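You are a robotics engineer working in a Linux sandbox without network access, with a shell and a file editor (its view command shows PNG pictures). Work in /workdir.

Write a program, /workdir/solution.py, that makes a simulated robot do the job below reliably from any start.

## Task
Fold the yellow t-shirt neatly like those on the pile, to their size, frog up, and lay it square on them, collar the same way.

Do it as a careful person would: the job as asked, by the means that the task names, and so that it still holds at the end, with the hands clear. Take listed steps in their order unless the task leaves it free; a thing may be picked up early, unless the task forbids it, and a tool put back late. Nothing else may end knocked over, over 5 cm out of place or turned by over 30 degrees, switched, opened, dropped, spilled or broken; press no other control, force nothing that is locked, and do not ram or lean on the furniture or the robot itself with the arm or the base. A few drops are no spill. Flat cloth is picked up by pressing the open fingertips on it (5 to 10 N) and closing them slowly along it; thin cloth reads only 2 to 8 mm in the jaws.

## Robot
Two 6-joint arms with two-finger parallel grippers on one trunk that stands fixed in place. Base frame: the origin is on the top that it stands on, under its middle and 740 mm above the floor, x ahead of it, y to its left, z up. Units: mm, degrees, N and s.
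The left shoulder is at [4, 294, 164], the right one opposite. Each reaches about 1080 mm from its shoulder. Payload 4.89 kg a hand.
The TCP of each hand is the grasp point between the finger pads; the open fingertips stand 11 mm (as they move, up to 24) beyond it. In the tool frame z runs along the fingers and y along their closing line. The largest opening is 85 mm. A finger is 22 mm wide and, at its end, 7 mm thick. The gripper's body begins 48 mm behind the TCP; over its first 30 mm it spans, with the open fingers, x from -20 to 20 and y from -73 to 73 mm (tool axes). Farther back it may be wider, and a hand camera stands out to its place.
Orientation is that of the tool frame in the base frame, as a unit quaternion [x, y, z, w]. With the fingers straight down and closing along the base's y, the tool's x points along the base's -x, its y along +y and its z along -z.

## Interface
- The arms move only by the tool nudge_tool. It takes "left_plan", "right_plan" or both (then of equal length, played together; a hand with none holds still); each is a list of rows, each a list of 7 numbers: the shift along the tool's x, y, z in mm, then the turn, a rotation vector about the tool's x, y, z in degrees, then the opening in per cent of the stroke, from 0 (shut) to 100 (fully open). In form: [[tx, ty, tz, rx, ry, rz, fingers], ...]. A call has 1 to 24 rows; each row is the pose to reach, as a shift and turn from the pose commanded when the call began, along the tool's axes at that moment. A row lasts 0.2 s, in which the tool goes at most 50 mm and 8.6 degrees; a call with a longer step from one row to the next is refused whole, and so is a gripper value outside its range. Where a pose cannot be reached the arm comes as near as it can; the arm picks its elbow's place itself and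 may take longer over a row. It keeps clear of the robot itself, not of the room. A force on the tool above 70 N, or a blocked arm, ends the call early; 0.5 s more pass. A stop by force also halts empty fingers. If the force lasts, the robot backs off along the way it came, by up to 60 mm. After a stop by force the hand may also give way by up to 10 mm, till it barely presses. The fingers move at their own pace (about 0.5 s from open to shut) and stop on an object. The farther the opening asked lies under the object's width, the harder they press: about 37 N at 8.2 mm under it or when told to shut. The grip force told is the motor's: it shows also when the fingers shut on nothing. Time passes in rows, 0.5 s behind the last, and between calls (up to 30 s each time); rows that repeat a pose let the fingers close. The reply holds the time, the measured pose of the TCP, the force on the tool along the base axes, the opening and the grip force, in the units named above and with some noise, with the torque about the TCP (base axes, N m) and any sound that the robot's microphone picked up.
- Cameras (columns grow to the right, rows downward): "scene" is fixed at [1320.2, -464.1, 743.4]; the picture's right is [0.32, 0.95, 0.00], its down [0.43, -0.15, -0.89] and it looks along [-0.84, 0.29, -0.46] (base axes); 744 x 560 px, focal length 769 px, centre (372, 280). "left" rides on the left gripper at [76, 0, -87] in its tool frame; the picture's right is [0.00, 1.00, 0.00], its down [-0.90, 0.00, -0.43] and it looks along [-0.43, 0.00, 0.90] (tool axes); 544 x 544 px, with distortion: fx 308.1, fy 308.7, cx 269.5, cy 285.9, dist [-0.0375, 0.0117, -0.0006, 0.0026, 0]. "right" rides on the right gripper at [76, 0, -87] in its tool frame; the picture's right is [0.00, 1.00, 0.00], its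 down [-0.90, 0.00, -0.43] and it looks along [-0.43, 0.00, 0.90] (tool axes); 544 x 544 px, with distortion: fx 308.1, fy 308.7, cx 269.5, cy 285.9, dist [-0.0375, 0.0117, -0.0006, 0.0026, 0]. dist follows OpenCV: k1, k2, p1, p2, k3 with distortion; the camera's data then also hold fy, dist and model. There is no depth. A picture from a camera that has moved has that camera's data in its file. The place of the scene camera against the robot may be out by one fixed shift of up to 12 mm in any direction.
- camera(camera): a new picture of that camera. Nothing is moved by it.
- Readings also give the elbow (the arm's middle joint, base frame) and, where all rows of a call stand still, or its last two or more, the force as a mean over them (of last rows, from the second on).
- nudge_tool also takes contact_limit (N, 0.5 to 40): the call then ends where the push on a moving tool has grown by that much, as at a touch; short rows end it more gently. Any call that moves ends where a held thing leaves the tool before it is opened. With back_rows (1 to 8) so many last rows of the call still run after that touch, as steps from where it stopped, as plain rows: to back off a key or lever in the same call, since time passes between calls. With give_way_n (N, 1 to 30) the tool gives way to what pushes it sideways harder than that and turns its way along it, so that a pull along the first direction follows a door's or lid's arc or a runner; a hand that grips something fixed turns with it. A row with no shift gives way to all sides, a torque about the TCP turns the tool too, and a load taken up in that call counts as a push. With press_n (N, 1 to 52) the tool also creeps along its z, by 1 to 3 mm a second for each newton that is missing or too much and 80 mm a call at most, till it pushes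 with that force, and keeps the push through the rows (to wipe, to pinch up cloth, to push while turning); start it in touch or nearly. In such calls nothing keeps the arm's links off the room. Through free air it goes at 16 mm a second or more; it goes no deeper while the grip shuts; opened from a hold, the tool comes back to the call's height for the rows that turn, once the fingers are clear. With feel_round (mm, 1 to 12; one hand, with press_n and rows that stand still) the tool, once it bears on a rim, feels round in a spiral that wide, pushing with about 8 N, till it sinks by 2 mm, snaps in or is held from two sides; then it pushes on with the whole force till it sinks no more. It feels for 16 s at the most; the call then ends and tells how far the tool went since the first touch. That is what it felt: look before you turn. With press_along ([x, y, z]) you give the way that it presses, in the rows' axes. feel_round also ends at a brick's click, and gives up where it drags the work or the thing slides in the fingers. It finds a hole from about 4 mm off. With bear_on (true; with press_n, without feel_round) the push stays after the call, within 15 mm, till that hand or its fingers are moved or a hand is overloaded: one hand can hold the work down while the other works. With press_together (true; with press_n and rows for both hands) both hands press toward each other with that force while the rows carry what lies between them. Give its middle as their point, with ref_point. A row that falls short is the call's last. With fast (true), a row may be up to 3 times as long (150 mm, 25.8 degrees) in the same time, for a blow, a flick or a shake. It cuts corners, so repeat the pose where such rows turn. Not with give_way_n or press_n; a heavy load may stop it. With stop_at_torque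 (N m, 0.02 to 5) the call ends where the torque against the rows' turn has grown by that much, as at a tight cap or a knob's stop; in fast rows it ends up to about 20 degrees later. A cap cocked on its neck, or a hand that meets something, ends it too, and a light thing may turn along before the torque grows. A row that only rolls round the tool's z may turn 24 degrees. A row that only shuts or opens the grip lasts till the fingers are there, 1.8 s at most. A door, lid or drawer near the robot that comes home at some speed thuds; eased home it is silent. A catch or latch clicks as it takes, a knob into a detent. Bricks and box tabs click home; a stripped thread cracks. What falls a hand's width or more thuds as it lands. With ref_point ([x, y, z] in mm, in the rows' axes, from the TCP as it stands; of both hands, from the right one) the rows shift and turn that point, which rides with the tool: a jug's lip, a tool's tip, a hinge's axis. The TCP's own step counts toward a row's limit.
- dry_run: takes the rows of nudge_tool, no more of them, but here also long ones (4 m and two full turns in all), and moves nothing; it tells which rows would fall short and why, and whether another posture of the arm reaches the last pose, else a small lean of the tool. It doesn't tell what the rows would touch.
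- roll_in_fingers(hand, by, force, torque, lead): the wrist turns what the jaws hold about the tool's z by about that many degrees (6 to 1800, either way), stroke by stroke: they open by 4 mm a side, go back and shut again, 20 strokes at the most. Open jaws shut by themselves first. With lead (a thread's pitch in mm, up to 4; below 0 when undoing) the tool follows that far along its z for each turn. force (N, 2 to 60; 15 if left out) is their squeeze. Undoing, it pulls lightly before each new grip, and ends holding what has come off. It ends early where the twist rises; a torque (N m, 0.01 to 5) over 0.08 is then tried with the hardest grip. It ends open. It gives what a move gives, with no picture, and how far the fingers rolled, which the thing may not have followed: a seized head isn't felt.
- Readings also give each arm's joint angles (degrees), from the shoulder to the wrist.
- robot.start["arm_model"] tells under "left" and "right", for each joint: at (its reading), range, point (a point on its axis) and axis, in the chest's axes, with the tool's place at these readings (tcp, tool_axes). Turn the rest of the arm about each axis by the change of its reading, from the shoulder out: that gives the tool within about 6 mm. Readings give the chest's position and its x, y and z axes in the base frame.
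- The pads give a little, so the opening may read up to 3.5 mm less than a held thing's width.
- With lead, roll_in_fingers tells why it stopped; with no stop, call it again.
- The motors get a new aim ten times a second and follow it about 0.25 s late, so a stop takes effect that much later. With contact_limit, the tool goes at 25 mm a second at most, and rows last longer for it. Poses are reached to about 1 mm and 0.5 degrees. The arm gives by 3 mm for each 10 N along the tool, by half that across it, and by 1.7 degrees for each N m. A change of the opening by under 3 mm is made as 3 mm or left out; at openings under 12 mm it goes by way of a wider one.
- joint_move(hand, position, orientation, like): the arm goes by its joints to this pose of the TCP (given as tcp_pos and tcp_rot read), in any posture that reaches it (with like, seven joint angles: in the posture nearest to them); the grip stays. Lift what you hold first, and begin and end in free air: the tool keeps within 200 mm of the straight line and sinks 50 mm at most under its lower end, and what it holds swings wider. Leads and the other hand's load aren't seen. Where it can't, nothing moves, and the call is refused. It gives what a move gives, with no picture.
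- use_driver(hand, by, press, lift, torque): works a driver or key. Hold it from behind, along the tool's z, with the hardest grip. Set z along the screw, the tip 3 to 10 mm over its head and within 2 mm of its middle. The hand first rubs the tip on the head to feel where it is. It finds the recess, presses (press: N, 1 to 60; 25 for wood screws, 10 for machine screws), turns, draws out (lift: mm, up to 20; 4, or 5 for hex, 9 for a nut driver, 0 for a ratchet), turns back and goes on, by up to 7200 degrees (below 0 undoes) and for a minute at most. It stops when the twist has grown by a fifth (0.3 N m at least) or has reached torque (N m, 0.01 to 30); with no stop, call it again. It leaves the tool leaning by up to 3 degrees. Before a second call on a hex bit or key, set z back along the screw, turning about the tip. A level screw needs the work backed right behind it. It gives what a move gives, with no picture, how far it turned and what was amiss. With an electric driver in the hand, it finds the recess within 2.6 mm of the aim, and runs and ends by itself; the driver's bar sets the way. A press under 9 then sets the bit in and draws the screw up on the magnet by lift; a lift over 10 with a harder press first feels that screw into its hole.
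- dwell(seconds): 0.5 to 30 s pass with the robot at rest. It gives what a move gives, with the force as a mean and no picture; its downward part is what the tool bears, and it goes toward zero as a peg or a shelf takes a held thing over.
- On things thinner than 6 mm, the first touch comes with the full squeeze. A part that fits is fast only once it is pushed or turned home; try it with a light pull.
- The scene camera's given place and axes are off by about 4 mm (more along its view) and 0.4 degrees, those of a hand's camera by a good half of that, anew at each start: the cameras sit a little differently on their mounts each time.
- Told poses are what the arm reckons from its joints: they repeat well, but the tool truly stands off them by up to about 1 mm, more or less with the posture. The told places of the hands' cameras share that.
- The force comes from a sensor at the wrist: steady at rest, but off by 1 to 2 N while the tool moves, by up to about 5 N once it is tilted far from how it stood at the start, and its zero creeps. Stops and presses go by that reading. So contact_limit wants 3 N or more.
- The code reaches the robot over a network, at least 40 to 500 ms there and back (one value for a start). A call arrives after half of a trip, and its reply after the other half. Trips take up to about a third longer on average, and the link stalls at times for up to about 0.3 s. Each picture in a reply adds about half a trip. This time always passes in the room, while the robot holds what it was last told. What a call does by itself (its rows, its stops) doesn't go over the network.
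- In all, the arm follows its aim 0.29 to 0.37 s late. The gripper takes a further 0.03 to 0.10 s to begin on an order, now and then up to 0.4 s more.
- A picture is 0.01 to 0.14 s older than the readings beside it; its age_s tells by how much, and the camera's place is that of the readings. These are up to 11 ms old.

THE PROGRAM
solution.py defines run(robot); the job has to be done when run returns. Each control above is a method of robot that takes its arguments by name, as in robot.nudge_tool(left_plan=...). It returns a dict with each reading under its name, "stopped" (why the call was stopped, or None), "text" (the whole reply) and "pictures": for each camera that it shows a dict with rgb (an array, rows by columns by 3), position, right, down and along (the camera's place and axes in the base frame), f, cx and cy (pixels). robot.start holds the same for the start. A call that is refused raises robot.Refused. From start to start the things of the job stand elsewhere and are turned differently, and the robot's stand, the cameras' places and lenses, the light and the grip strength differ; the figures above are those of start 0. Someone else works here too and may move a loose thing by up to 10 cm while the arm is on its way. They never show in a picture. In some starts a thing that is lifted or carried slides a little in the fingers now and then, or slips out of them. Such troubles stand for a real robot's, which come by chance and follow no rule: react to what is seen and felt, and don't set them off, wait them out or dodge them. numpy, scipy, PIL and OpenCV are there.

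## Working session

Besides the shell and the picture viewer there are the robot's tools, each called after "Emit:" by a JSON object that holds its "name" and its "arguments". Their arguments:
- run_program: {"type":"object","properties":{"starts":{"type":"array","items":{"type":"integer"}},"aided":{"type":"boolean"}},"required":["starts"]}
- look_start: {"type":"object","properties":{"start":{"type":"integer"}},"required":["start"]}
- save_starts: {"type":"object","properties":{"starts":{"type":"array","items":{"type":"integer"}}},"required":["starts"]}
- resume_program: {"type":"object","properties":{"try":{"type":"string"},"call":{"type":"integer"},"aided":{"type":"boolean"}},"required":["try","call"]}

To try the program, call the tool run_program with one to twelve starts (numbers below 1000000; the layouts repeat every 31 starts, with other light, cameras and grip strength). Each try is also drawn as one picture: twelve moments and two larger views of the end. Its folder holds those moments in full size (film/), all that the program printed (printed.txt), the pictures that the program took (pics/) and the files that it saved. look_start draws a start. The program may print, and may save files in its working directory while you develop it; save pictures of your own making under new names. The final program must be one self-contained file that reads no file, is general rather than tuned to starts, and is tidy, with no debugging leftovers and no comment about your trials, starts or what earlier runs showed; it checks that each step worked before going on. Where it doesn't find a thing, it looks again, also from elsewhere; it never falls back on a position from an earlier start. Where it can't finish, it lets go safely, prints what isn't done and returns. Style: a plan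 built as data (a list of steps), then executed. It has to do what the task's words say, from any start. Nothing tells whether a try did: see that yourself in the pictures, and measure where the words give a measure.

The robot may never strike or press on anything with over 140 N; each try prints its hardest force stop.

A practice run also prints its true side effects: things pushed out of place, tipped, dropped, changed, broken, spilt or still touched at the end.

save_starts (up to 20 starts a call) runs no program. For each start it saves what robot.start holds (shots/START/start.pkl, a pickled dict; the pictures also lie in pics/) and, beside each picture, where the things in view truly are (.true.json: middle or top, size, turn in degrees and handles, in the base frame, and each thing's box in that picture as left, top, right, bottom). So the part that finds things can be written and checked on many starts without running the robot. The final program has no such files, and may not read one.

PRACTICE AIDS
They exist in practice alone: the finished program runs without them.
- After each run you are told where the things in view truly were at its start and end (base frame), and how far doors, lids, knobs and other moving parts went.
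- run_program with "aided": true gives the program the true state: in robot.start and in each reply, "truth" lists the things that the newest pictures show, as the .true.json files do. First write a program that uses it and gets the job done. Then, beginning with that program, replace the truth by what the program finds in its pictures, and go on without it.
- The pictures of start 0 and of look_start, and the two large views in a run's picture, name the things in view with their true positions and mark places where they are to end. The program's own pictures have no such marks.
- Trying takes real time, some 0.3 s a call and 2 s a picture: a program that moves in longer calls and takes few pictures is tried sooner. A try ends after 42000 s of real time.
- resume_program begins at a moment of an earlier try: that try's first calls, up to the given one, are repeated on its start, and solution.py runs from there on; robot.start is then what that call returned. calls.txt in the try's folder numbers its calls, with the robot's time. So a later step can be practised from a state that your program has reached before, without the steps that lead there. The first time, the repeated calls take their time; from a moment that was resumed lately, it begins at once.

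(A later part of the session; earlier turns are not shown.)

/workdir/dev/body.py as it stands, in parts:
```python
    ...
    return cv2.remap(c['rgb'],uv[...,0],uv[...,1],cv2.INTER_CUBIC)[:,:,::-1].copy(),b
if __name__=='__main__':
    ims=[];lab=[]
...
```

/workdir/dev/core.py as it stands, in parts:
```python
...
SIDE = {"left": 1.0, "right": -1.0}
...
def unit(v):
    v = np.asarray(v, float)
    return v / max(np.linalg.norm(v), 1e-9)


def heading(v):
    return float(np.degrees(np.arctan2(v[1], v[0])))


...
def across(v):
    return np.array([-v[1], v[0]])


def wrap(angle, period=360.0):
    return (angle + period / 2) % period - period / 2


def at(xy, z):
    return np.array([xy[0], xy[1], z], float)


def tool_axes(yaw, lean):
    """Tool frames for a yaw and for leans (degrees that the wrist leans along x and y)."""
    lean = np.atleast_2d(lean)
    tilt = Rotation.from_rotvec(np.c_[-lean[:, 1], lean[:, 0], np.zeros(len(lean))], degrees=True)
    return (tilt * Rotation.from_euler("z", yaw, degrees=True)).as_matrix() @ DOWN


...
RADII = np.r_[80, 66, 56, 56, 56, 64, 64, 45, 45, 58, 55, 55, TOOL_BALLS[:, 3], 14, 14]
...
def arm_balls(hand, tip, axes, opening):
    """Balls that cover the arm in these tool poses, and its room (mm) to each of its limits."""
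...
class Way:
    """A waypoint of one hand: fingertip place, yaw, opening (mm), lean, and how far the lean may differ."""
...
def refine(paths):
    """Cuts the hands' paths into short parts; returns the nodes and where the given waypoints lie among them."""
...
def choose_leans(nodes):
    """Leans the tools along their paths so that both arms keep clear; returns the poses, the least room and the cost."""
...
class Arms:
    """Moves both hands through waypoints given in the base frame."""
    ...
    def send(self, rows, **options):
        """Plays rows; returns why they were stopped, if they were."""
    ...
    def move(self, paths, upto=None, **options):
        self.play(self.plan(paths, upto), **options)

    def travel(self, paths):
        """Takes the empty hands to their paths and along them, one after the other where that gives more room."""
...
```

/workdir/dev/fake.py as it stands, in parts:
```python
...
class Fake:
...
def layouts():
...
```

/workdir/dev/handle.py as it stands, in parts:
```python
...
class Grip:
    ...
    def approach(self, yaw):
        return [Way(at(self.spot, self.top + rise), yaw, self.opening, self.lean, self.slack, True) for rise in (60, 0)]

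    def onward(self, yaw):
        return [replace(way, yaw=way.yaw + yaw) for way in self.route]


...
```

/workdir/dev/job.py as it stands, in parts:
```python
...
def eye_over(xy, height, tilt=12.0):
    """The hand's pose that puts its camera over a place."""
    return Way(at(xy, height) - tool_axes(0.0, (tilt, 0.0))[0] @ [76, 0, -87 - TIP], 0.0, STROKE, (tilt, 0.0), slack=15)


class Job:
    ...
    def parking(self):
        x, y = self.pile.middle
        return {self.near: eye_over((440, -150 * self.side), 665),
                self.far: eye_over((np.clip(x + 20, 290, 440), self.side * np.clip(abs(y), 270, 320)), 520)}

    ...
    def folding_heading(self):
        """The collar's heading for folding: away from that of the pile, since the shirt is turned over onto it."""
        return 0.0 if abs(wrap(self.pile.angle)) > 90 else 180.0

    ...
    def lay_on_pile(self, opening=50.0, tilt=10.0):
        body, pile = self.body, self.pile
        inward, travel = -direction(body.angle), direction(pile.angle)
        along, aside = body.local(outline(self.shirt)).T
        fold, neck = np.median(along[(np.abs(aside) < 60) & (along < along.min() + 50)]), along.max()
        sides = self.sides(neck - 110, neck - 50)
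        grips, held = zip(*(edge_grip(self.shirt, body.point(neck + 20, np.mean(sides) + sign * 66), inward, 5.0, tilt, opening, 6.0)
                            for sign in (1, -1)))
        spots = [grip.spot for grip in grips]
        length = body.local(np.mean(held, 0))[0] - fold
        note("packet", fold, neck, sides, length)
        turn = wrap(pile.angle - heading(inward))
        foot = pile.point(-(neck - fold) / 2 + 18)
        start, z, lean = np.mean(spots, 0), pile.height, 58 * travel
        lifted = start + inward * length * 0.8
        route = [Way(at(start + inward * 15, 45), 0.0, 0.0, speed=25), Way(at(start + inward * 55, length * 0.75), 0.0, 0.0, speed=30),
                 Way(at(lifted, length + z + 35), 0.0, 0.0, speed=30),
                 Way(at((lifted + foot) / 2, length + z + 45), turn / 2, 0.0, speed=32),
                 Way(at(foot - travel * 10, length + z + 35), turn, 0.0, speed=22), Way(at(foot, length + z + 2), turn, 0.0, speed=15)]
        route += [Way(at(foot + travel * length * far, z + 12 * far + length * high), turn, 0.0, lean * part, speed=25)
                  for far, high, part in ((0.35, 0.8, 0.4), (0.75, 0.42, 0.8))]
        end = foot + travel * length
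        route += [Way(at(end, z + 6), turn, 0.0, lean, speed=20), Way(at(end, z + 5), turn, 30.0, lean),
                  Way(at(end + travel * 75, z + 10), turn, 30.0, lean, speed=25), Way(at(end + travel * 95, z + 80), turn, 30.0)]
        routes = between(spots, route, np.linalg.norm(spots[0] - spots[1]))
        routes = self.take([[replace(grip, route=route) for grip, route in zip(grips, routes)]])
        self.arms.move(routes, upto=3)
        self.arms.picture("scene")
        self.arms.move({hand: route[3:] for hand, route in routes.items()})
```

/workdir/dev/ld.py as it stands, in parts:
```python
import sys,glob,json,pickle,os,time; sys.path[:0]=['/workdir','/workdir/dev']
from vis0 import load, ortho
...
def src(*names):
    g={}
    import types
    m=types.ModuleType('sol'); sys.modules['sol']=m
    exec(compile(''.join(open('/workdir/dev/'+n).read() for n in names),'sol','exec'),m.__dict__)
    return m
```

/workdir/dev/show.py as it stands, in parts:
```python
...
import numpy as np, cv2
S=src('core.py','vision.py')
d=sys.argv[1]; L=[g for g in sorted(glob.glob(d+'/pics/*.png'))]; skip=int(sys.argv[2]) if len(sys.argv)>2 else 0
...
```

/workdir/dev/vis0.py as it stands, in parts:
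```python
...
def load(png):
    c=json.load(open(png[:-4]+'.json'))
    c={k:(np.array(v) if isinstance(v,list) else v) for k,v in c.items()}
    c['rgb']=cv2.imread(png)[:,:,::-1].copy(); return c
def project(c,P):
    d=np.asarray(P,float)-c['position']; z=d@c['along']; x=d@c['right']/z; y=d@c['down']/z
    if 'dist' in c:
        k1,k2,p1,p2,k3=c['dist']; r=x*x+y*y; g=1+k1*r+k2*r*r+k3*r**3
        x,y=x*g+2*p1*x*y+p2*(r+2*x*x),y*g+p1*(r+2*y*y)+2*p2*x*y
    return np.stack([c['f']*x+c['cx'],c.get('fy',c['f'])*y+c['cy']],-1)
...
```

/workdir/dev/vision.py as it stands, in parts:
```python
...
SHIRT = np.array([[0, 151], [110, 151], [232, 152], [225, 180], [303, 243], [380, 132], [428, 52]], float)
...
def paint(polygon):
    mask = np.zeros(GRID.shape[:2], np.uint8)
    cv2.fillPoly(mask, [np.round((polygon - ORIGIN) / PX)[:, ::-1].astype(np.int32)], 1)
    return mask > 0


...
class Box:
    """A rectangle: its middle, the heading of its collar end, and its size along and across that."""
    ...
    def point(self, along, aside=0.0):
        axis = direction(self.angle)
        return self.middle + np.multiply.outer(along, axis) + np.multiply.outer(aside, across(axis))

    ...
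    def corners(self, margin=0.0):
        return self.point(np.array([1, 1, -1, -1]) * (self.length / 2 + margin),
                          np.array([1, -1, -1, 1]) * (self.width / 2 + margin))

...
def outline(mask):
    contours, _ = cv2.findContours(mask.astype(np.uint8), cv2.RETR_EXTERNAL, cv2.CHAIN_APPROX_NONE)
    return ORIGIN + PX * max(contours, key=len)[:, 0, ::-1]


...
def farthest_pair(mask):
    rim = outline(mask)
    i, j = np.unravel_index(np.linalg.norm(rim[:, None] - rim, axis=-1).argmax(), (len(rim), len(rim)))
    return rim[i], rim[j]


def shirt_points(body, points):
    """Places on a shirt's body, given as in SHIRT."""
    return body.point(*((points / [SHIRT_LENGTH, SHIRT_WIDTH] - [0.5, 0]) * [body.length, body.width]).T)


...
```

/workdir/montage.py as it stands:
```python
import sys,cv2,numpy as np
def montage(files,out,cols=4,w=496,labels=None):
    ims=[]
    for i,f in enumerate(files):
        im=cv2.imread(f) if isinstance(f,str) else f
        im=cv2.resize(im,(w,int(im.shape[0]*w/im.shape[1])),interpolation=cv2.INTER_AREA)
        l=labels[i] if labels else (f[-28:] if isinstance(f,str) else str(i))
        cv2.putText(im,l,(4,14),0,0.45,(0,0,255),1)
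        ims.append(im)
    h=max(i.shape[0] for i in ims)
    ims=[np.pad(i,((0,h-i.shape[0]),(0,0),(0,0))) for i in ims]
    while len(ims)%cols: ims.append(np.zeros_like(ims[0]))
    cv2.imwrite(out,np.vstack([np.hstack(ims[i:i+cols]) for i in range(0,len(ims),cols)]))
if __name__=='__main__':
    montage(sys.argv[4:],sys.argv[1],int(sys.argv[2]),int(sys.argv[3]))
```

View /workdir/view/a.png

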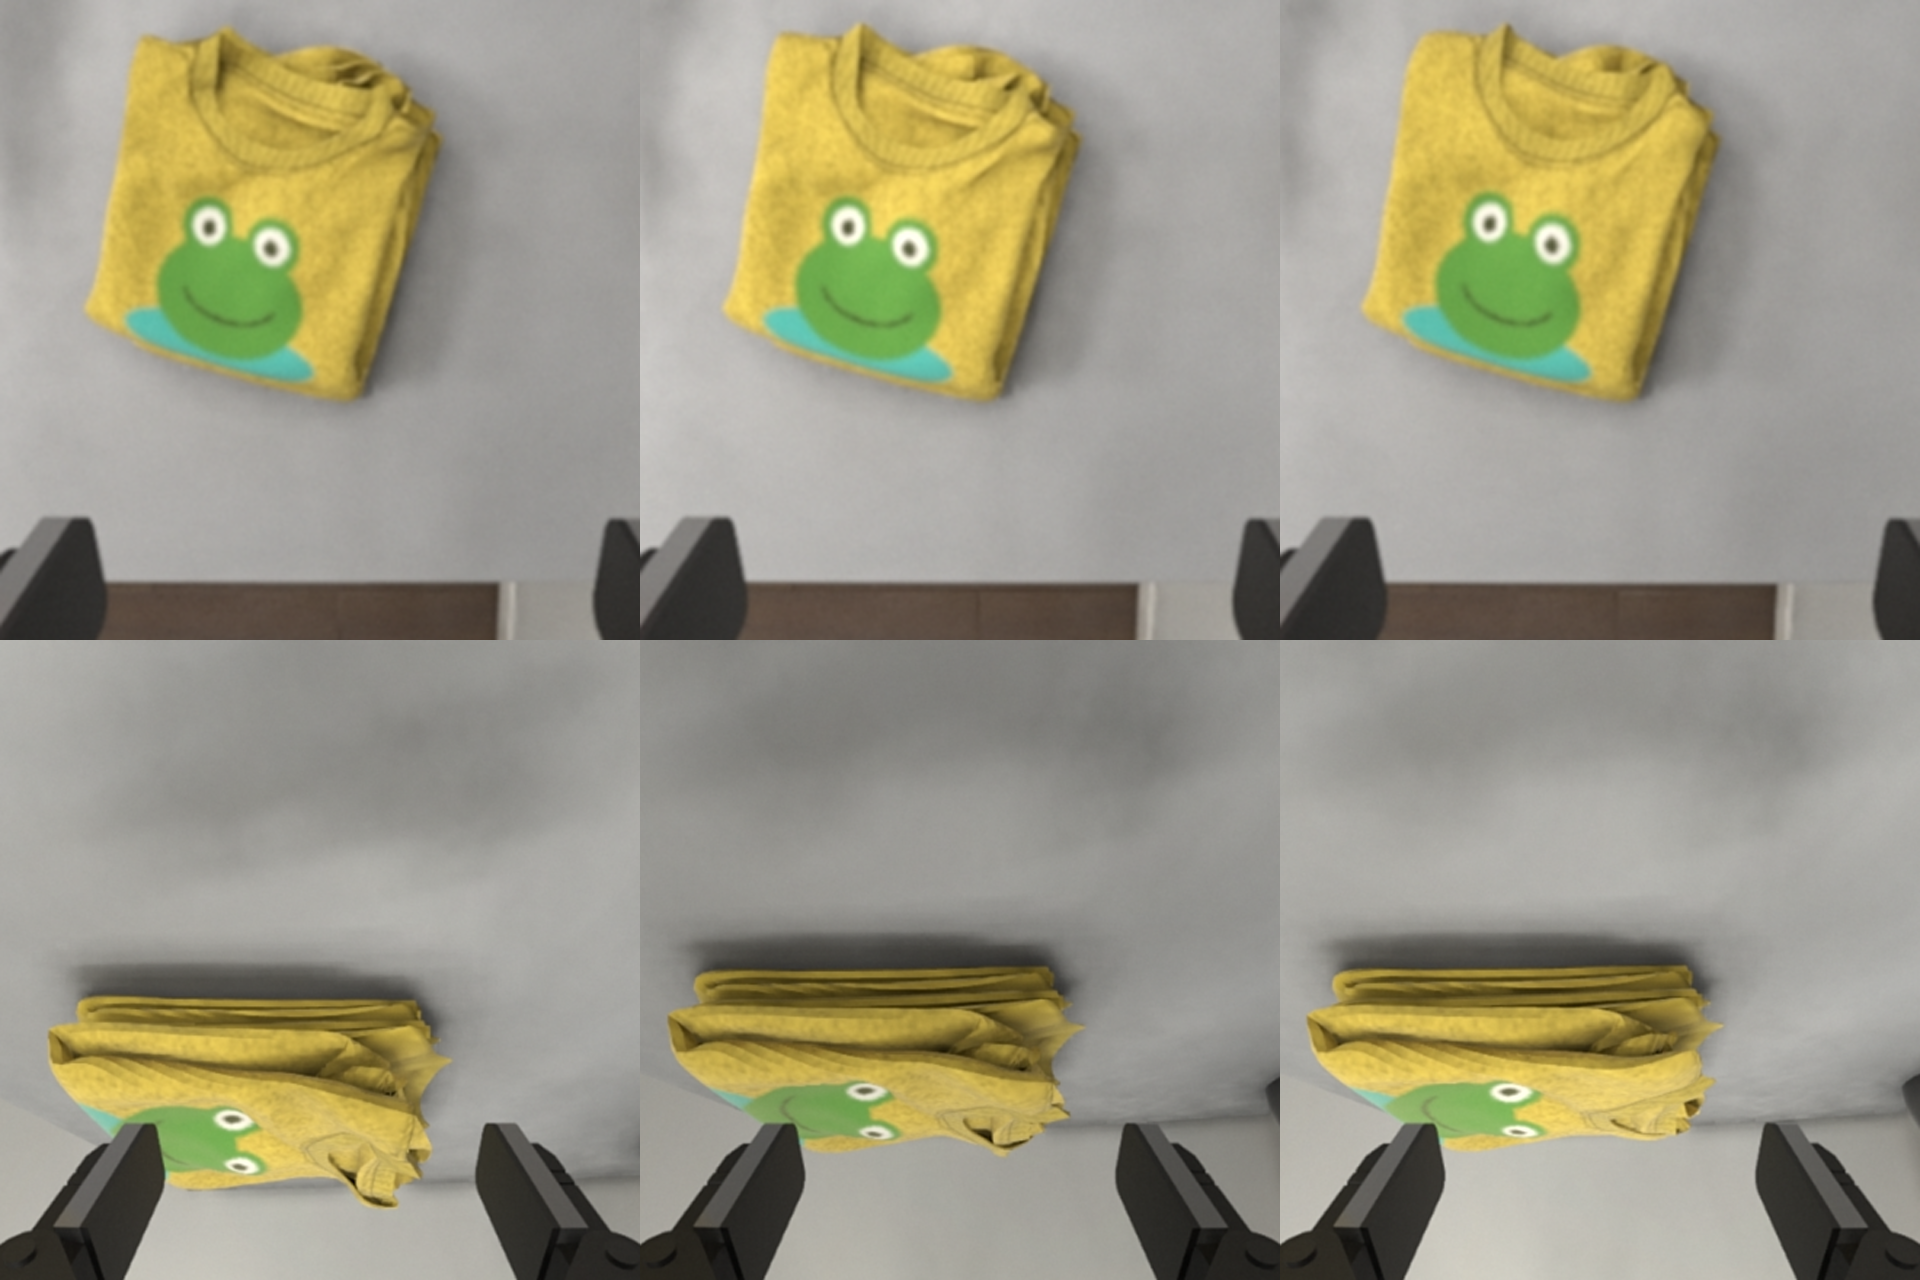

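```bash
cd /workdir && cat dev/ld.py dev/vis0.py; cat > dev/onpile.py <<'E'
# onpile.py cols pic:x:y:angle:z ... : ortho in the pile's true frame with its nominal box
import sys; sys.path.insert(0,'/workdir/dev')
from ld import *
from vis0 import project
import numpy as np, cv2
S=src('core.py','vision.py')
def framed(g,x,y,ang,z,h=150,s=.5):
    c=load(g); b=S.Box(np.array([x,y]),ang,229,189)
    A,B=np.meshgrid(np.arange(h,-h,-s),np.arange(h,-h,-s),indexing='ij')
    uv=project(c,np.dstack([b.point(A,B),np.full_like(A,z)])).astype('f')
    im=cv2.remap(c['rgb'],uv[...,0],uv[...,1],cv2.INTER_CUBIC)[:,:,::-1].copy()
    for m,col in ((0,(255,0,0)),(25,(0,0,255)),(-25,(0,0,255))):
        cv2.rectangle(im,(int((h-94.5-m)/s),int((h-114.5-m)/s)),(int((h+94.5+m)/s),int((h+114.5+m)/s)),col,1)
    return im
if __name__=='__main__':
    ims=[];lab=[]
    for a in sys.argv[2:]:
        g,*r=a.split(':'); ims.append(framed(g,*map(float,r))); lab.append(g[5:].replace('pics/',''))
    montage(ims,'view/a.png',int(sys.argv[1]),min(600,1950//int(sys.argv[1])),lab)
E
python3 dev/onpile.py 3 runs/011_start27/pics/078_left.png:417:209:167:36 runs/012_start27/pics/110_left.png:417:209:167:58 runs/011_start27/pics/090_left.png:417:209:167:60 runs/008_start3/pics/$(ls runs/008_start3/pics | grep left.png | sed -n 3p):342:301:160:36 runs/011_start27/pics/079_right.png:417:209:167:36 runs/010_start27/pics/032_left.png:417:209:167:36
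```

```text
import sys,glob,json,pickle,os,time; sys.path[:0]=['/workdir','/workdir/dev']
from vis0 import load, ortho
from montage import montage
def src(*names):
    g={}
    import types
    m=types.ModuleType('sol'); sys.modules['sol']=m
    exec(compile(''.join(open('/workdir/dev/'+n).read() for n in names),'sol','exec'),m.__dict__)
    return m
import json,cv2,numpy as np,glob,os
def load(png):
    c=json.load(open(png[:-4]+'.json'))
    c={k:(np.array(v) if isinstance(v,list) else v) for k,v in c.items()}
    c['rgb']=cv2.imread(png)[:,:,::-1].copy(); return c
def project(c,P):
    d=np.asarray(P,float)-c['position']; z=d@c['along']; x=d@c['right']/z; y=d@c['down']/z
    if 'dist' in c:
        k1,k2,p1,p2,k3=c['dist']; r=x*x+y*y; g=1+k1*r+k2*r*r+k3*r**3
        x,y=x*g+2*p1*x*y+p2*(r+2*x*x),y*g+p1*(r+2*y*y)+2*p2*x*y
    return np.stack([c['f']*x+c['cx'],c.get('fy',c['f'])*y+c['cy']],-1)
def ortho(c,z=4,x0=0,x1=700,y0=-560,y1=560,s=1.):
    X,Y=np.meshgrid(np.arange(x0,x1,s),np.arange(y0,y1,s),indexing='ij')
    uv=project(c,np.stack([X,Y,np.full_like(X,z)],-1)).astype('f')
    return cv2.remap(c['rgb'],uv[...,0],uv[...,1],cv2.INTER_CUBIC)
```

View /workdir/view/a.png

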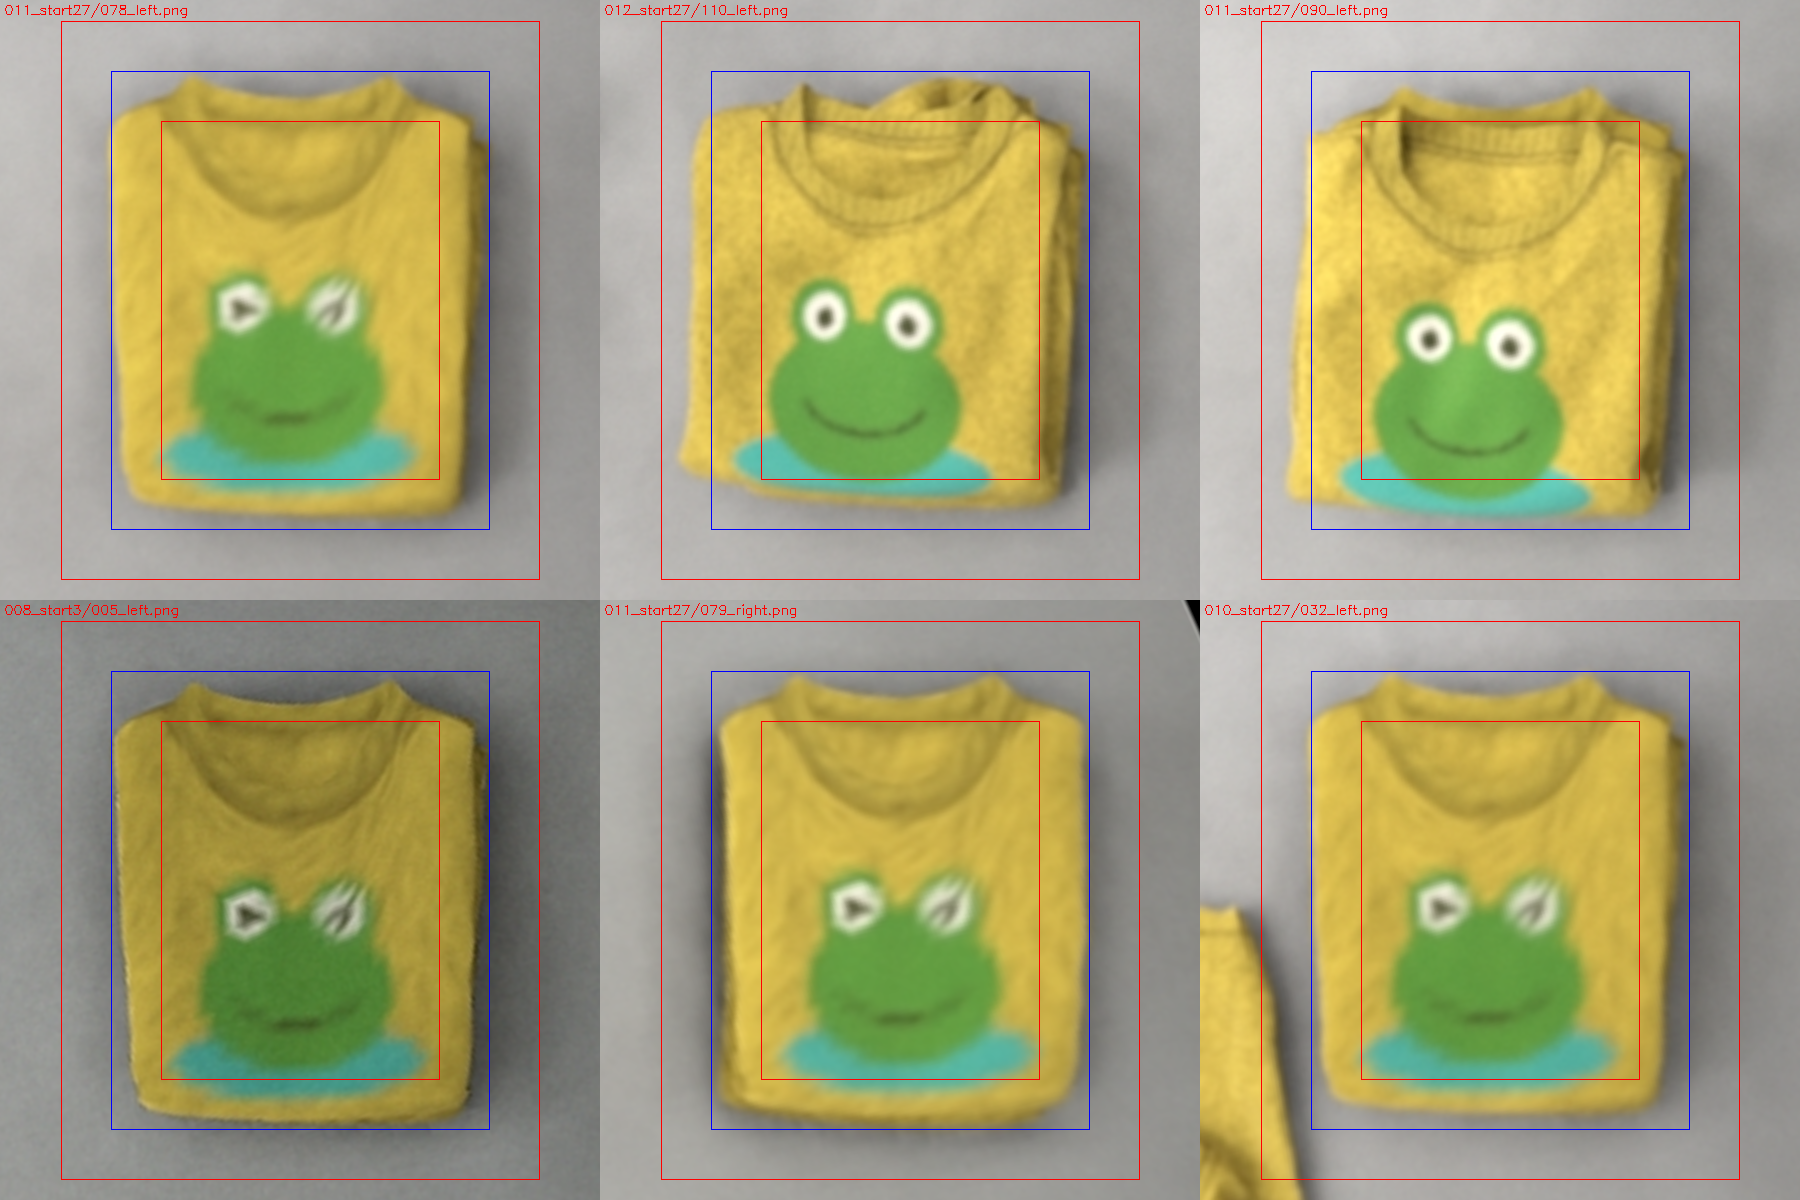

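```bash
cd /workdir && cat > /tmp/t.py <<'E'
import sys; sys.path.insert(0,'/workdir/dev')
from fake import *
np.set_printoptions(precision=0,suppress=True,linewidth=250)
S=src("core.py","vision.py","handle.py","job.py")
out=[]
S.note=lambda *a: out.append(' '.join(map(str,a)))
def play(self,plan,**o):
    rows,room,c=plan
    if room<0: out.append('ROOM %.0f %s %s'%(room,o,{h:r[-1,:4] for h,r in rows.items()}))
    self.send(rows,**o)
S.Arms.play=play
oa=S.assign
def assign(*a):
    t=time.time(); r=oa(*a); out.append('r%.0f(%.1fs)'%(r[0],time.time()-t)); return r
S.assign=assign
class V:
    eye=np.array([425,0,600.]); 
    def placed(s,p,h): return p
for n,(p,sh,edge) in layouts().items():
    if p is None or (len(sys.argv)>1 and str(n) not in sys.argv[1:]): continue
    out.clear(); f=Fake(n); j=S.Job(f); t0=time.time(); j.variant=n; j.view=V(); j.view.water=j.view.frog=0; j.shows=lambda c: False
    j.arms.move({h:[S.eye_over((400,240*S.SIDE[h]),560)] for h in S.HANDS})
    j.pile=S.Box(np.array(p[:2],float),p[2],210,180,42); j.side=np.sign(p[1]); j.edge=edge
    def park(name): j.arms.travel({h:[w] for h,w in j.parking().items()}); out.append('| '+name)
    pf=j.place_for; last=[]
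    def place(*a):
        r=pf(*a); last[:]=r[0],S.heading(r[1]); return r
    j.place_for=place
    full=lambda b: S.paint(S.shirt_points(b,np.r_[S.SHIRT,S.SHIRT[::-1]*[1,-1]]))
    def T(f,*a):
        try: f(*a)
        except S.Setback as e: out.append('SETBACK '+str(e))
    park('one'); j.shirt=S.paint(np.array(sh['corners'])[:,:2]); rim=S.outline(j.shirt)
    T(j.lay_by_one,rim[np.linalg.norm(rim-sh['own_corners'][3][:2],axis=1).argmin()])
    park('ends'); b=S.Box(last[0],last[1],0,0); j.shirt=S.paint(b.point(np.array([-195,-100,215,-100]),np.array([0,80,0,-80])))
    T(j.lay_by_ends,S.farthest_pair(j.shirt)); park('hem')
    def at_end(rows=None):
        a,b=[j.arms.pose[h].tip[:2] for h in S.HANDS]; return (a+b)/2, S.across(S.unit(a-b))
    b=S.Box(last[0],last[1],330,302)
    for k in range(3):
        j.shirt=full(b); j.shows=lambda c,u=(k==0 and n%2==1),k=k: (u if c==1 else (not u and k==0)); j.view.water=1
        T(j.lay_by_hem,[b.point(-b.length/2,151),b.point(-b.length/2,-151)]); m,t=at_end()
        t=t*np.sign(t@(np.array([400,-j.side*80])-m)); b=S.Box(m+t*215,S.heading(t),428,302); park('hem')
        if abs(S.wrap(b.angle-j.folding_heading()))<45: break
    out.append('SIDES %s %.0f'%(b.middle,b.angle))
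    j.body=b; j.shirt=full(b); T(j.fold_side,1); park(''); T(j.fold_side,-1); park('half')
    j.shirt=S.paint(S.Box(b.middle,b.angle,420,180).corners()); T(j.fold_half); park('pile')
    j.shirt=S.paint(S.Box(b.point(92.),b.angle,240,180).corners())
    j.pile_moved=lambda *a: np.zeros(2); j.lifted_whole=lambda *a: True
    T(j.lay_on_pile); out.append('| smooth')
    if hasattr(j,'smooth'): T(j.smooth)
    park('')
    print(n,np.array(p),edge,'t=%.0f'%(f.o['t']),' '.join(o for o in out if not o.startswith(('span','strip','packet','take','face','place','hem sides'))),flush=True)
E
(python3 /tmp/t.py $(seq 0 2 30) > /tmp/a.txt &  python3 /tmp/t.py $(seq 1 2 30) > /tmp/b.txt; wait); sort -n /tmp/a.txt /tmp/b.txt | sed 's/array//g; s/([0-9.]*s)//g'
```

```text
0 [307 285 214] 645 t=116 | one r20 | ends r8 | hem r8 | hem SIDES [410. -20.] 0 r22 |  r14 | half r15 | pile r2 | smooth | 
1 [ 163 -189    1] 700 t=114 | one r-8 ROOM -24 {} {'left': ([400., 215.,  70., -90.])} | ends r11 | hem r8 | hem SIDES [400.  70.] 180 r9 |  r12 | half r10 | pile r7 | smooth | 
3 [342. 301. 160.] 645 t=113 | one r34 | ends r9 | hem r5 | hem r10 | hem SIDES [400. -40.] 0 r22 |  r12 | half r17 ROOM -0 {} {'left': ([214.,  31.,   8., -90.]), 'right': ([ 214., -111.,    8.,   90.])} | pile r-39 SETBACK the arms cannot reach a carry | smooth | 
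4 [309. 293. 162.] 645 t=91 | one r12 | ends r9 | hem r14 | hem SIDES [410.   0.] 0 r19 |  r15 | half r16 | pile r-44 SETBACK the arms cannot reach a carry | smooth | 
5 [372. 277. 175.] 600 t=115 | one r8 | ends r11 | hem r6 | hem r10 | hem SIDES [370. -90.] -5 r17 |  r15 ROOM -4 {} {'left': ([ 440., -311.,    5.,   -5.]), 'right': ([ 159., -201.,    5.,   -5.])} | half r18 ROOM -6 {} {'left': ([190.,  -3.,   8., -95.]), 'right': ([ 178., -145.,    8.,   85.])} | pile r-24 SETBACK the arms cannot reach a carry | smooth | 
6 [284 313 202] 645 t=117 | one r15 | ends r13 | hem r14 | hem SIDES [400.   0.] -0 r10 |  r9 | half r16 | pile r-14 ROOM -14 {} {'left': ([436.,  66., 257., -90.]), 'right': ([436., -66., 257.,  90.])} ROOM -14 {} {'left': ([ 99., 309., 122., -68.]), 'right': ([148., 187., 122., 112.])} | smooth | 
7 [212. 213. 155.] 600 t=117 | one r6 ROOM -13 {} {'right': ([ 391., -214.,   70.,   85.])} | ends r11 | hem r5 | hem r13 | hem SIDES [370. -90.] 5 r8 |  r12 | half r8 ROOM -22 {} {'left': ([178., -35.,   8., -85.]), 'right': ([ 190., -177.,    8.,   95.])} | pile r-55 SETBACK the arms cannot reach a carry | smooth | 
8 [374. 317. 198.] 645 t=116 | one r26 | ends r11 | hem r13 | hem SIDES [400. -20.] -0 r17 |  r15 | half r16 | pile r-3 ROOM -3 {} {'left': ([436.,  46., 257., -90.]), 'right': ([436., -86., 257.,  90.])} ROOM -3 {} {'left': ([189., 326., 122., -72.]), 'right': ([230., 201., 122., 108.])} | smooth | 
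9 [462. 187. 180.] 645 t=135 | one r29 | ends r9 | hem r7 | hem r8 | hem SIDES [ 400. -150.] -15 r12 |  r-10 ROOM -10 {} {'left': ([ 431., -380.,    5.,  -15.]), 'right': ([ 172., -222.,    5.,  -15.])} | half r14 ROOM -7 {} {'left': ([ 239.,  -33.,    8., -105.]), 'right': ([ 202., -170.,    8.,   75.])} | pile r11 | smooth | 
10 [424. 325. 199.] 645 t=115 | one r25 | ends r10 | hem r11 | hem SIDES [400. -30.] -0 r14 |  r10 | half r16 | pile r11 | smooth | 
11 [403. 326. 196.] 645 t=134 | one r15 | ends r9 | hem r10 | hem r12 | hem SIDES [410. -20.] -0 r22 |  r14 | half r16 | pile r11 | smooth | 
12 [ 313. -224.   24.] 700 t=138 | one r21 | ends r13 | hem r7 | hem r13 | hem SIDES [390. 110.] 170 r21 |  r15 | half r10 | pile r9 | smooth | 
13 [428. 215. 212.] 645 t=136 | one r20 | ends r11 | hem r-2 ROOM -2 {} {'left': ([ 517., -355.,   70., -135.]), 'right': ([ 263., -355.,   70.,  -45.])} | hem r6 | hem SIDES [ 410. -110.] -5 r11 |  r12 | half r18 ROOM -17 {} {'left': ([230., -23.,   8., -95.]), 'right': ([ 220., -165.,    8.,   85.])} | pile r9 | smooth | 
14 [403. 187. 174.] 645 t=113 | one r11 | ends r6 | hem r10 | hem SIDES [ 410. -120.] -10 r18 |  r5 | half r17 ROOM -1 {} {'left': ([ 239.,  -17.,    8., -100.]), 'right': ([ 215., -157.,    8.,   80.])} | pile r9 | smooth | 
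15 [ 285. -206.   27.] 700 t=116 | one r10 | ends r13 | hem r8 | hem SIDES [380. 140.] 170 r13 |  r10 | half r5 | pile r16 ROOM -6 {} {'left': ([ 214.,  236.,    6., -100.]), 'right': ([192., 106.,   6.,  80.])} | smooth | 
16 [ 216. -214.  -23.] 700 t=136 | one r10 ROOM -5 {} {'left': ([420., 235.,  70., -90.])} | ends r10 | hem r9 | hem r10 | hem SIDES [440.  40.] -175 r22 |  r15 | half r14 | pile r6 | smooth | 
18 [415. 320. 193.] 645 t=114 | one r16 | ends r9 | hem r14 | hem SIDES [410. -30.] -0 r21 |  r13 | half r16 | pile r13 | smooth | 
19 [380. 233. 160.] 645 t=136 | one r13 | ends r10 | hem r11 | hem r11 | hem SIDES [390. -90.] -5 r10 |  r9 | half r18 ROOM -6 {} {'left': ([210.,  -3.,   8., -95.]), 'right': ([ 198., -145.,    8.,   85.])} | pile r-6 ROOM -6 {} {'left': ([433., -28., 257., -95.]), 'right': ([ 420., -159.,  257.,   85.])} ROOM -6 {} {'left': ([ 241.,  354.,  122., -110.]), 'right': ([195., 230., 122.,  70.])} | smooth | 
20 [268. 255. 196.] 600 t=121 | one r8 | ends r12 | hem r9 | hem SIDES [370. -30.] -0 r15 |  r12 | half r14 | pile r-12 ROOM -12 {} {'left': ([406.,  36., 257., -90.]), 'right': ([406., -96., 257.,  90.])} ROOM -12 {} {'left': ([ 84., 271., 122., -74.]), 'right': ([120., 144., 122., 106.])} | smooth | 
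21 [ 286 -324  -31] 700 t=115 | one r12 | ends r14 | hem r9 | hem SIDES [400.  50.] -180 r17 |  r15 | half r10 | pile r-7 ROOM -7 {} {'right': ([364., -16., 256.,  90.]), 'left': ([364., 116., 256., -90.])} ROOM -7 {} {'right': ([ 399., -469.,  122.,   59.]), 'left': ([ 467., -356.,  122., -121.])} | smooth | 
22 [ 323 -313  -31] 700 t=136 | one r16 | ends r9 | hem r10 | hem r10 | hem SIDES [420.  70.] -180 r19 |  r15 | half r10 | pile r-3 ROOM -3 {} {'right': ([384.,   4., 256.,  90.]), 'left': ([384., 136., 256., -90.])} ROOM -3 {} {'right': ([ 436., -458.,  122.,   59.]), 'left': ([ 504., -345.,  122., -121.])} | smooth | 
23 [294. 189. 184.] 645 t=137 | one r20 | ends r14 | hem r10 | hem r11 | hem SIDES [ 410. -100.] 0 r17 |  r15 | half r17 ROOM -5 {} {'left': ([224., -29.,   8., -90.]), 'right': ([ 224., -171.,    8.,   90.])} | pile r-4 ROOM -4 {} {'left': ([446., -34., 256., -90.]), 'right': ([ 446., -166.,  256.,   90.])} ROOM -4 {} {'left': ([118., 243., 122., -86.]), 'right': ([127., 111., 122.,  94.])} | smooth | 
24 [ 254 -268    8] 700 t=135 | one r6 | ends r11 | hem r8 | hem r10 | hem SIDES [430.  40.] -170 r20 |  r15 | half r15 | pile r-7 ROOM -7 {} {'right': ([406., -31., 257., 100.]), 'left': ([384.,  99., 257., -80.])} ROOM -7 {} {'right': ([ 433., -310.,  122.,   98.]), 'left': ([ 415., -179.,  122.,  -82.])} | smooth | 
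25 [398. 250. 175.] 645 t=132 | one r13 | ends r15 | hem r7 | hem r12 | hem SIDES [400. -60.] -10 r15 |  r10 | half r11 | pile r-1 ROOM -1 {} {'left': ([ 447.,   -1.,  256., -100.]), 'right': ([ 423., -131.,  256.,   80.])} ROOM -1 {} {'left': ([233., 331., 122., -95.]), 'right': ([221., 199., 122.,  85.])} | smooth | 
26 [330. 169. 203.] 550 t=92 | one r9 | ends r8 | hem r9 | hem SIDES [ 320. -130.] -10 r12 |  r-27 SETBACK the arms cannot reach a carry | half r-35 SETBACK the arms cannot reach a carry | pile r11 | smooth | 
27 [417. 209. 167.] 700 t=133 | one r17 | ends r10 | hem r-1 ROOM -1 {} {'left': ([ 528., -355.,   70., -136.]), 'right': ([ 272., -355.,   70.,  -45.])} | hem r12 | hem SIDES [ 410. -100.] -10 r13 |  r14 | half r15 | pile r9 | smooth | 
28 [435. 227. 163.] 700 t=113 | one r11 | ends r9 | hem r10 | hem SIDES [420. -89.] -10 r21 |  r14 | half r18 ROOM -1 {} {'left': ([ 249.,   13.,    8., -100.]), 'right': ([ 226., -127.,    8.,   80.])} | pile r8 | smooth | 
29 [ 281. -239.   -3.] 700 t=114 | one r9 | ends r8 | hem r7 | hem SIDES [400. 120.] 175 r15 |  r12 | half r10 | pile r8 | smooth | 
```

```bash
cd /workdir && cat > dev/why.py <<'E'
import numpy as np
NAMES='reach span radius roll wallE wallT table mast self'.split()
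def why(S,poses):
    B={};txt=[]
    for h,P in poses.items():
        o=[S.arm_balls(h,v[:3],S.tool_axes(v[3],v[5:]),v[4]) for v in P]
        B[h]=np.concatenate([x[0] for x in o]); R=np.concatenate([x[1] for x in o])
        k,c=np.unravel_index(R.argmin(),R.shape); txt.append(f'{h[0]}:{NAMES[c]} {R.min():.0f} @{k}/{len(P)} {P[k].round()}')
    if len(B)==2:
        d=np.linalg.norm(B['left'][:,:,None]-B['right'][:,None],axis=-1)-S.RADII[:,None]-S.RADII-22
        k,a,b=np.unravel_index(d.argmin(),d.shape); txt.append(f'gap {d.min():.0f} balls {a},{b} @{k} {poses["left"][k].round()} {poses["right"][k].round()}')
    return '\n     '+'\n     '.join(txt)+'\n'
E
python3 - <<'E'
s=open('/tmp/t.py').read()
s=s.replace("from fake import *","from fake import *\nfrom why import why")
s=s.replace("for h,r in rows.items()}))","for h,r in rows.items()})+(why(S,rows) if V_ else ''))")
s=s.replace("out=[]","out=[]; V_='-v' in sys.argv")
s=s.replace("; return r\nS.assign","""
    if r[0]<0 and V_:
        paths={h:g.approach(y)+g.onward(y) for h,(g,y) in r[1].items()}; n=len(next(iter(paths.values())))
        out.append(why(S,S.choose_leans(S.refine({h:paths.get(h,[a[1][h]]*n) for h in S.HANDS})[0])[0]))
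    return r
S.assign""")
open('/tmp/t.py','w').write(s)
s=open('/workdir/dev/job.py').read()
s=s.replace("turn, 0.0, lean * part, speed=25)","turn, 0.0, lean * part, 120, speed=25)")
s=s.replace("turn, 0.0, lean, speed=20), Way(at(end, z + 5), turn, 30.0, lean),","turn, 0.0, lean, 120, speed=20), Way(at(end, z + 5), turn, 30.0, lean, 120),")
s=s.replace("turn, 30.0, lean, speed=25), Way(at(end + travel * 95, z + 80), turn, 30.0)]","turn, 30.0, lean, 120, speed=25), Way(at(end + travel * 75, z + 80), turn, 30.0)]")
open('/workdir/dev/job.py','w').write(s)
E
(python3 /tmp/t.py -v 1 3 4 5 6 7 9 > /tmp/a.txt &  python3 /tmp/t.py -v 13 15 16 20 21 24 26 > /tmp/b.txt; wait); cat /tmp/a.txt /tmp/b.txt | sed 's/array//g; s/([0-9.]*s)//g'
```

```text
1 [ 163 -189    1] 700 t=114 | one r-8 
     l:reach 28 @10/22 [ 377. -208.  485.  -88.    0.    9.   18.]
     r:wallE 25 @10/22 [ 341. -270.  396.    0.   85.    3.  -18.]
     gap -8 balls 21,18 @11 [ 400. -250.  485.  -90.    0.   18.   45.] [ 341. -270.  396.    0.   85.    3.   -9.]
 ROOM -24 {} {'left': ([400., 215.,  70., -90.])}
     l:wallE 60 @40/41 [400. 215.  70. -90.  32.   0.   0.]
 | ends r11 | hem r8 | hem SIDES [400.  70.] 180 r9 |  r12 | half r10 | pile r7 | smooth | 
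3 [342. 301. 160.] 645 t=113 | one r34 | ends r9 | hem r5 | hem r10 | hem SIDES [400. -40.] 0 r22 |  r12 | half r17 ROOM -0 {} {'left': ([214.,  31.,   8., -90.]), 'right': ([ 214., -111.,    8.,   90.])}
     l:wallE 14 @10/16 [251.  80. 128. -74.  42.   1.  -0.]
     r:wallE -2 @12/16 [ 231. -113.   97.   85.   35.   -0.   -0.]
     gap 8 balls 18,18 @13 [214.  31.  68. -90.  32.  -5.  10.] [ 214. -111.   68.   90.   32.   -5.   -0.]
 | pile r-49 
     l:wallE 4 @18/20 [ 222.  415.   52. -110.   30.   17.    2.]
     r:wallE 50 @6/20 [ 436. -106.  256.   90.    0.    0.  -18.]
     gap -49 balls 1,20 @19 [ 222.  415.  122. -110.   30.   18.    0.] [177. 291. 122.  70.  30.  54.  -9.]
 SETBACK the arms cannot reach a carry | smooth | 
4 [309. 293. 162.] 645 t=91 | one r12 | ends r9 | hem r14 | hem SIDES [410.   0.] 0 r19 |  r15 | half r16 | pile r-46 
     l:wallE 11 @18/20 [ 184.  403.   52. -108.   30.   26.   -0.]
     r:mast 11 @17/20 [214. 254.  47.  72.  30. -10. -54.]
     gap -46 balls 1,20 @19 [ 184.  403.  122. -108.   30.   18.    0.] [143. 278. 122.  72.  30.  -9. -54.]
 SETBACK the arms cannot reach a carry | smooth | 
5 [372. 277. 175.] 600 t=136 | one r8 | ends r11 | hem r6 | hem r10 | hem SIDES [370. -90.] -5 r17 |  r15 ROOM -4 {} {'left': ([ 440., -311.,    5.,   -5.]), 'right': ([ 159., -201.,    5.,   -5.])}
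     l:reach 51 @14/17 [ 440. -311.   65.   -5.   32.   -0.   -5.]
     r:wallE -4 @14/17 [ 159. -201.   65.   -5.   32.   15.   -6.]
     gap 9 balls 17,18 @11 [ 441. -194.  131.   -4.   43.    2.   -4.] [ 225. -190.  160.   -4.   43.    6.  -13.]
 | half r18 ROOM -6 {} {'left': ([190.,  -3.,   8., -95.]), 'right': ([ 178., -145.,    8.,   85.])}
     l:wallE 21 @5/18 [332. 154. 252. -42.  62.   5.   0.]
     r:wallE 2 @15/18 [ 178. -145.   48.   85.   32.   -4.   10.]
     gap -6 balls 18,18 @14 [190.  -3.  68. -95.  32.  -4.  15.] [ 178. -145.   68.   85.   32.   -4.   15.]
 | pile r7 | smooth | 
6 [284 313 202] 645 t=115 | one r15 | ends r13 | hem r14 | hem SIDES [400.   0.] -0 r10 |  r9 | half r16 | pile r6 | smooth | 
7 [212. 213. 155.] 600 t=117 | one r6 ROOM -13 {} {'right': ([ 391., -214.,   70.,   85.])}
     r:reach 19 @18/39 [432. 249. 485.  85.   0.  27. -36.]
 | ends r11 | hem r5 | hem r13 | hem SIDES [370. -90.] 5 r8 |  r12 | half r8 ROOM -22 {} {'left': ([178., -35.,   8., -85.]), 'right': ([ 190., -177.,    8.,   95.])}
     l:wallE 8 @6/18 [256. 110. 224. -45.  57.  12.  -0.]
     r:wallE -34 @15/18 [ 190. -177.   38.   95.   32.   -4.   -8.]
     gap -1 balls 18,18 @17 [178. -35.   8. -85.  32.  -6.  10.] [ 190. -177.    8.   95.   32.   -5.    5.]
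 | pile r-16 
     l:self 1 @18/20 [ 101.  337.   52. -115.   30.   37.  -29.]
     r:mast -3 @18/20 [ 46. 217.  52.  65.  30.  28. -38.]
     gap -16 balls 1,20 @19 [ 101.  337.  122. -115.   30.   36.  -27.] [ 46. 217. 122.  65.  30.  27. -45.]
 SETBACK the arms cannot reach a carry | smooth | 
9 [462. 187. 180.] 645 t=135 | one r29 | ends r9 | hem r7 | hem r8 | hem SIDES [ 400. -150.] -15 r12 |  r-10 
     l:reach 7 @1/9 [ 431. -380.    5.  -15.   32.   -1.   -5.]
     r:span -4 @1/9 [ 172. -222.    5.  -15.   32.   18.  -10.]
     gap -10 balls 10,19 @1 [ 431. -380.    5.  -15.   32.   -1.   -5.] [ 172. -222.    5.  -15.   32.   18.  -10.]
 ROOM -10 {} {'left': ([ 431., -380.,    5.,  -15.]), 'right': ([ 172., -222.,    5.,  -15.])}
     l:reach 7 @17/18 [ 431. -380.    5.  -15.   32.   -1.   -5.]
     r:span -4 @17/18 [ 172. -222.    5.  -15.   32.   18.  -10.]
     gap -10 balls 10,19 @17 [ 431. -380.    5.  -15.   32.   -1.   -5.] [ 172. -222.    5.  -15.   32.   18.  -10.]
 | half r14 ROOM -7 {} {'left': ([ 239.,  -33.,    8., -105.]), 'right': ([ 202., -170.,    8.,   75.])}
     l:wallE 34 @8/18 [339.  87. 198. -63.  53.   2.   1.]
     r:wallE 3 @15/18 [ 202. -170.   68.   75.   32.   -1.   16.]
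     gap -7 balls 18,18 @15 [ 239.  -33.   68. -105.   32.   -1.   16.] [ 202. -170.   68.   75.   32.   -1.   16.]
 | pile r11 | smooth | 
13 [428. 215. 212.] 645 t=136 | one r20 | ends r11 | hem r-2 
     l:reach 24 @20/22 [ 517. -343.    5. -135.   32.   -9.   -4.]
     r:span -2 @20/22 [ 263. -343.    5.  -45.   32.    9.   -4.]
     gap 5 balls 10,11 @19 [ 517. -340.    5. -135.    0.   -9.   -4.] [ 263. -340.    5.  -45.    0.    9.   -4.]
 ROOM -2 {} {'left': ([ 517., -355.,   70., -135.]), 'right': ([ 263., -355.,   70.,  -45.])}
     l:reach 24 @36/39 [ 517. -343.    5. -135.   32.   -9.   -4.]
     r:span -2 @36/39 [ 263. -343.    5.  -45.   32.    9.   -4.]
     gap 5 balls 10,11 @35 [ 517. -340.    5. -135.    0.   -9.   -4.] [ 263. -340.    5.  -45.    0.    9.   -4.]
 | hem r6 | hem SIDES [ 410. -110.] -5 r11 |  r12 | half r18 ROOM -17 {} {'left': ([230., -23.,   8., -95.]), 'right': ([ 220., -165.,    8.,   85.])}
     l:wallE 31 @7/17 [340. 101. 206. -55.  54.   2.   0.]
     r:wallE -17 @13/17 [ 220. -165.   68.   85.   32.   -6.  -15.]
     gap 8 balls 18,18 @16 [230. -23.   8. -95.  32.  -4.  10.] [ 220. -165.    8.   85.   32.   -5.    0.]
 | pile r9 | smooth | 
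15 [ 285. -206.   27.] 700 t=116 | one r10 | ends r13 | hem r8 | hem SIDES [380. 140.] 170 r13 |  r10 | half r5 | pile r16 ROOM -6 {} {'left': ([ 214.,  236.,    6., -100.]), 'right': ([192., 106.,   6.,  80.])}
     l:wallE -36 @14/20 [235. 230. 102. -92.  53.  -6. -14.]
     r:wallE 8 @8/20 [253. -34. 189.  50.  63.   0.  -6.]
     gap -6 balls 12,18 @17 [ 214.  236.   66. -100.   50.  -16.  -33.] [192. 106.  66.  80.  50. -18. -43.]
 | smooth | 
16 [ 216. -214.  -23.] 700 t=136 | one r10 ROOM -5 {} {'left': ([420., 235.,  70., -90.])}
     l:reach 53 @17/36 [ 420. -200.  455.  -90.    0.   12.   24.]
 | ends r10 | hem r9 | hem r10 | hem SIDES [440.  40.] -175 r22 |  r15 | half r14 | pile r6 | smooth | 
20 [268. 255. 196.] 600 t=120 | one r8 | ends r12 | hem r9 | hem SIDES [370. -30.] -0 r15 |  r12 | half r14 | pile r6 | smooth | 
21 [ 286 -324  -31] 700 t=114 | one r12 | ends r14 | hem r9 | hem SIDES [400.  50.] -180 r17 |  r15 | half r10 | pile r4 | smooth | 
24 [ 254 -268    8] 700 t=135 | one r6 | ends r11 | hem r8 | hem r10 | hem SIDES [430.  40.] -170 r20 |  r15 | half r15 | pile r-7 
     l:wallE 30 @4/22 [296.  83. 135. -80.   0.   0.   0.]
     r:wallE 9 @20/22 [ 413. -312.   52.   98.   30.   30.  -10.]
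     gap 7 balls 18,18 @18 [ 321. -192.   48.  -82.    0.   57.    8.] [ 339. -323.   48.   98.    0.   30.   -1.]
 ROOM -7 {} {'right': ([406., -31., 257., 100.]), 'left': ([384.,  99., 257., -80.])}
     r:wallE 34 @5/12 [318. -47. 135. 100.   0.   0. -18.]
     l:wallE 29 @6/12 [311.  86. 155. -80.   0.   0.   0.]
     gap 13 balls 18,18 @1 [257.  76.  45. -80.   0.   0.   0.] [279. -54.  45. 100.   0.   0. -18.]
 ROOM -7 {} {'right': ([ 413., -312.,  122.,   98.]), 'left': ([ 395., -181.,  122.,  -82.])}
     r:wallE 9 @40/43 [ 413. -312.   52.   98.   30.   30.  -10.]
     l:table 37 @36/43 [ 321. -192.   47.  -82.   30.   57.    8.]
     gap 7 balls 18,18 @35 [ 321. -192.   48.  -82.    0.   57.    8.] [ 339. -323.   48.   98.    0.   30.   -1.]
 | smooth | 
26 [330. 169. 203.] 550 t=92 | one r9 | ends r8 | hem r9 | hem SIDES [ 320. -130.] -10 r12 |  r-27 
     l:table 15 @5/9 [ 411. -131.   12.  -10.    0.   10.   48.]
     r:span -27 @1/9 [ 101. -222.    5.  170.   32.   24.   -9.]
     gap -3 balls 10,19 @1 [ 371. -357.    5.  -10.   32.    4.   -6.] [ 101. -222.    5.  170.   32.   24.   -9.]
 SETBACK the arms cannot reach a carry | half r-35 
     l:span -10 @1/13 [ 149.  -27.    8. -100.   32.    3.   45.]
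     r:wallE 10 @2/13 [ 150. -172.   64.   80.   16.   21.    9.]
     gap 10 balls 18,18 @3 [ 198.  -36.  122. -100.    0.   11.    7.] [ 174. -176.  121.   80.    0.   29.   -2.]
 SETBACK the arms cannot reach a carry | pile r11 | smooth | 
```

```bash
cd /workdir && python3 - <<'E'
import sys; sys.path.insert(0,'/workdir/dev')
from ld import *
import cv2,numpy as np
from vis0 import project
ims=[];lab=[]
for n in (0,3,5,7,9,13,20,26,1,2,12,15,16,17,21,30):
    g=glob.glob(f'shots/{n}/pics/*scene.png')[0]; c=load(g); im=cv2.imread(g)
    s=1 if n in (1,2,12,15,16,17,21,22,24,29,30) else -1
    P=project(c,[[x,s*y,z] for y in (550,630) for x,z in ((-100,300),(300,300),(300,650),(-100,650))]).astype(np.int32)
    cv2.polylines(im,[P[:4]],True,(0,255,0),2); cv2.polylines(im,[P[4:]],True,(0,0,255),2)
    ims.append(im); lab.append(str(n))
montage(ims,'view/a.png',4,490,lab)
E
```

```text
(no output)
```

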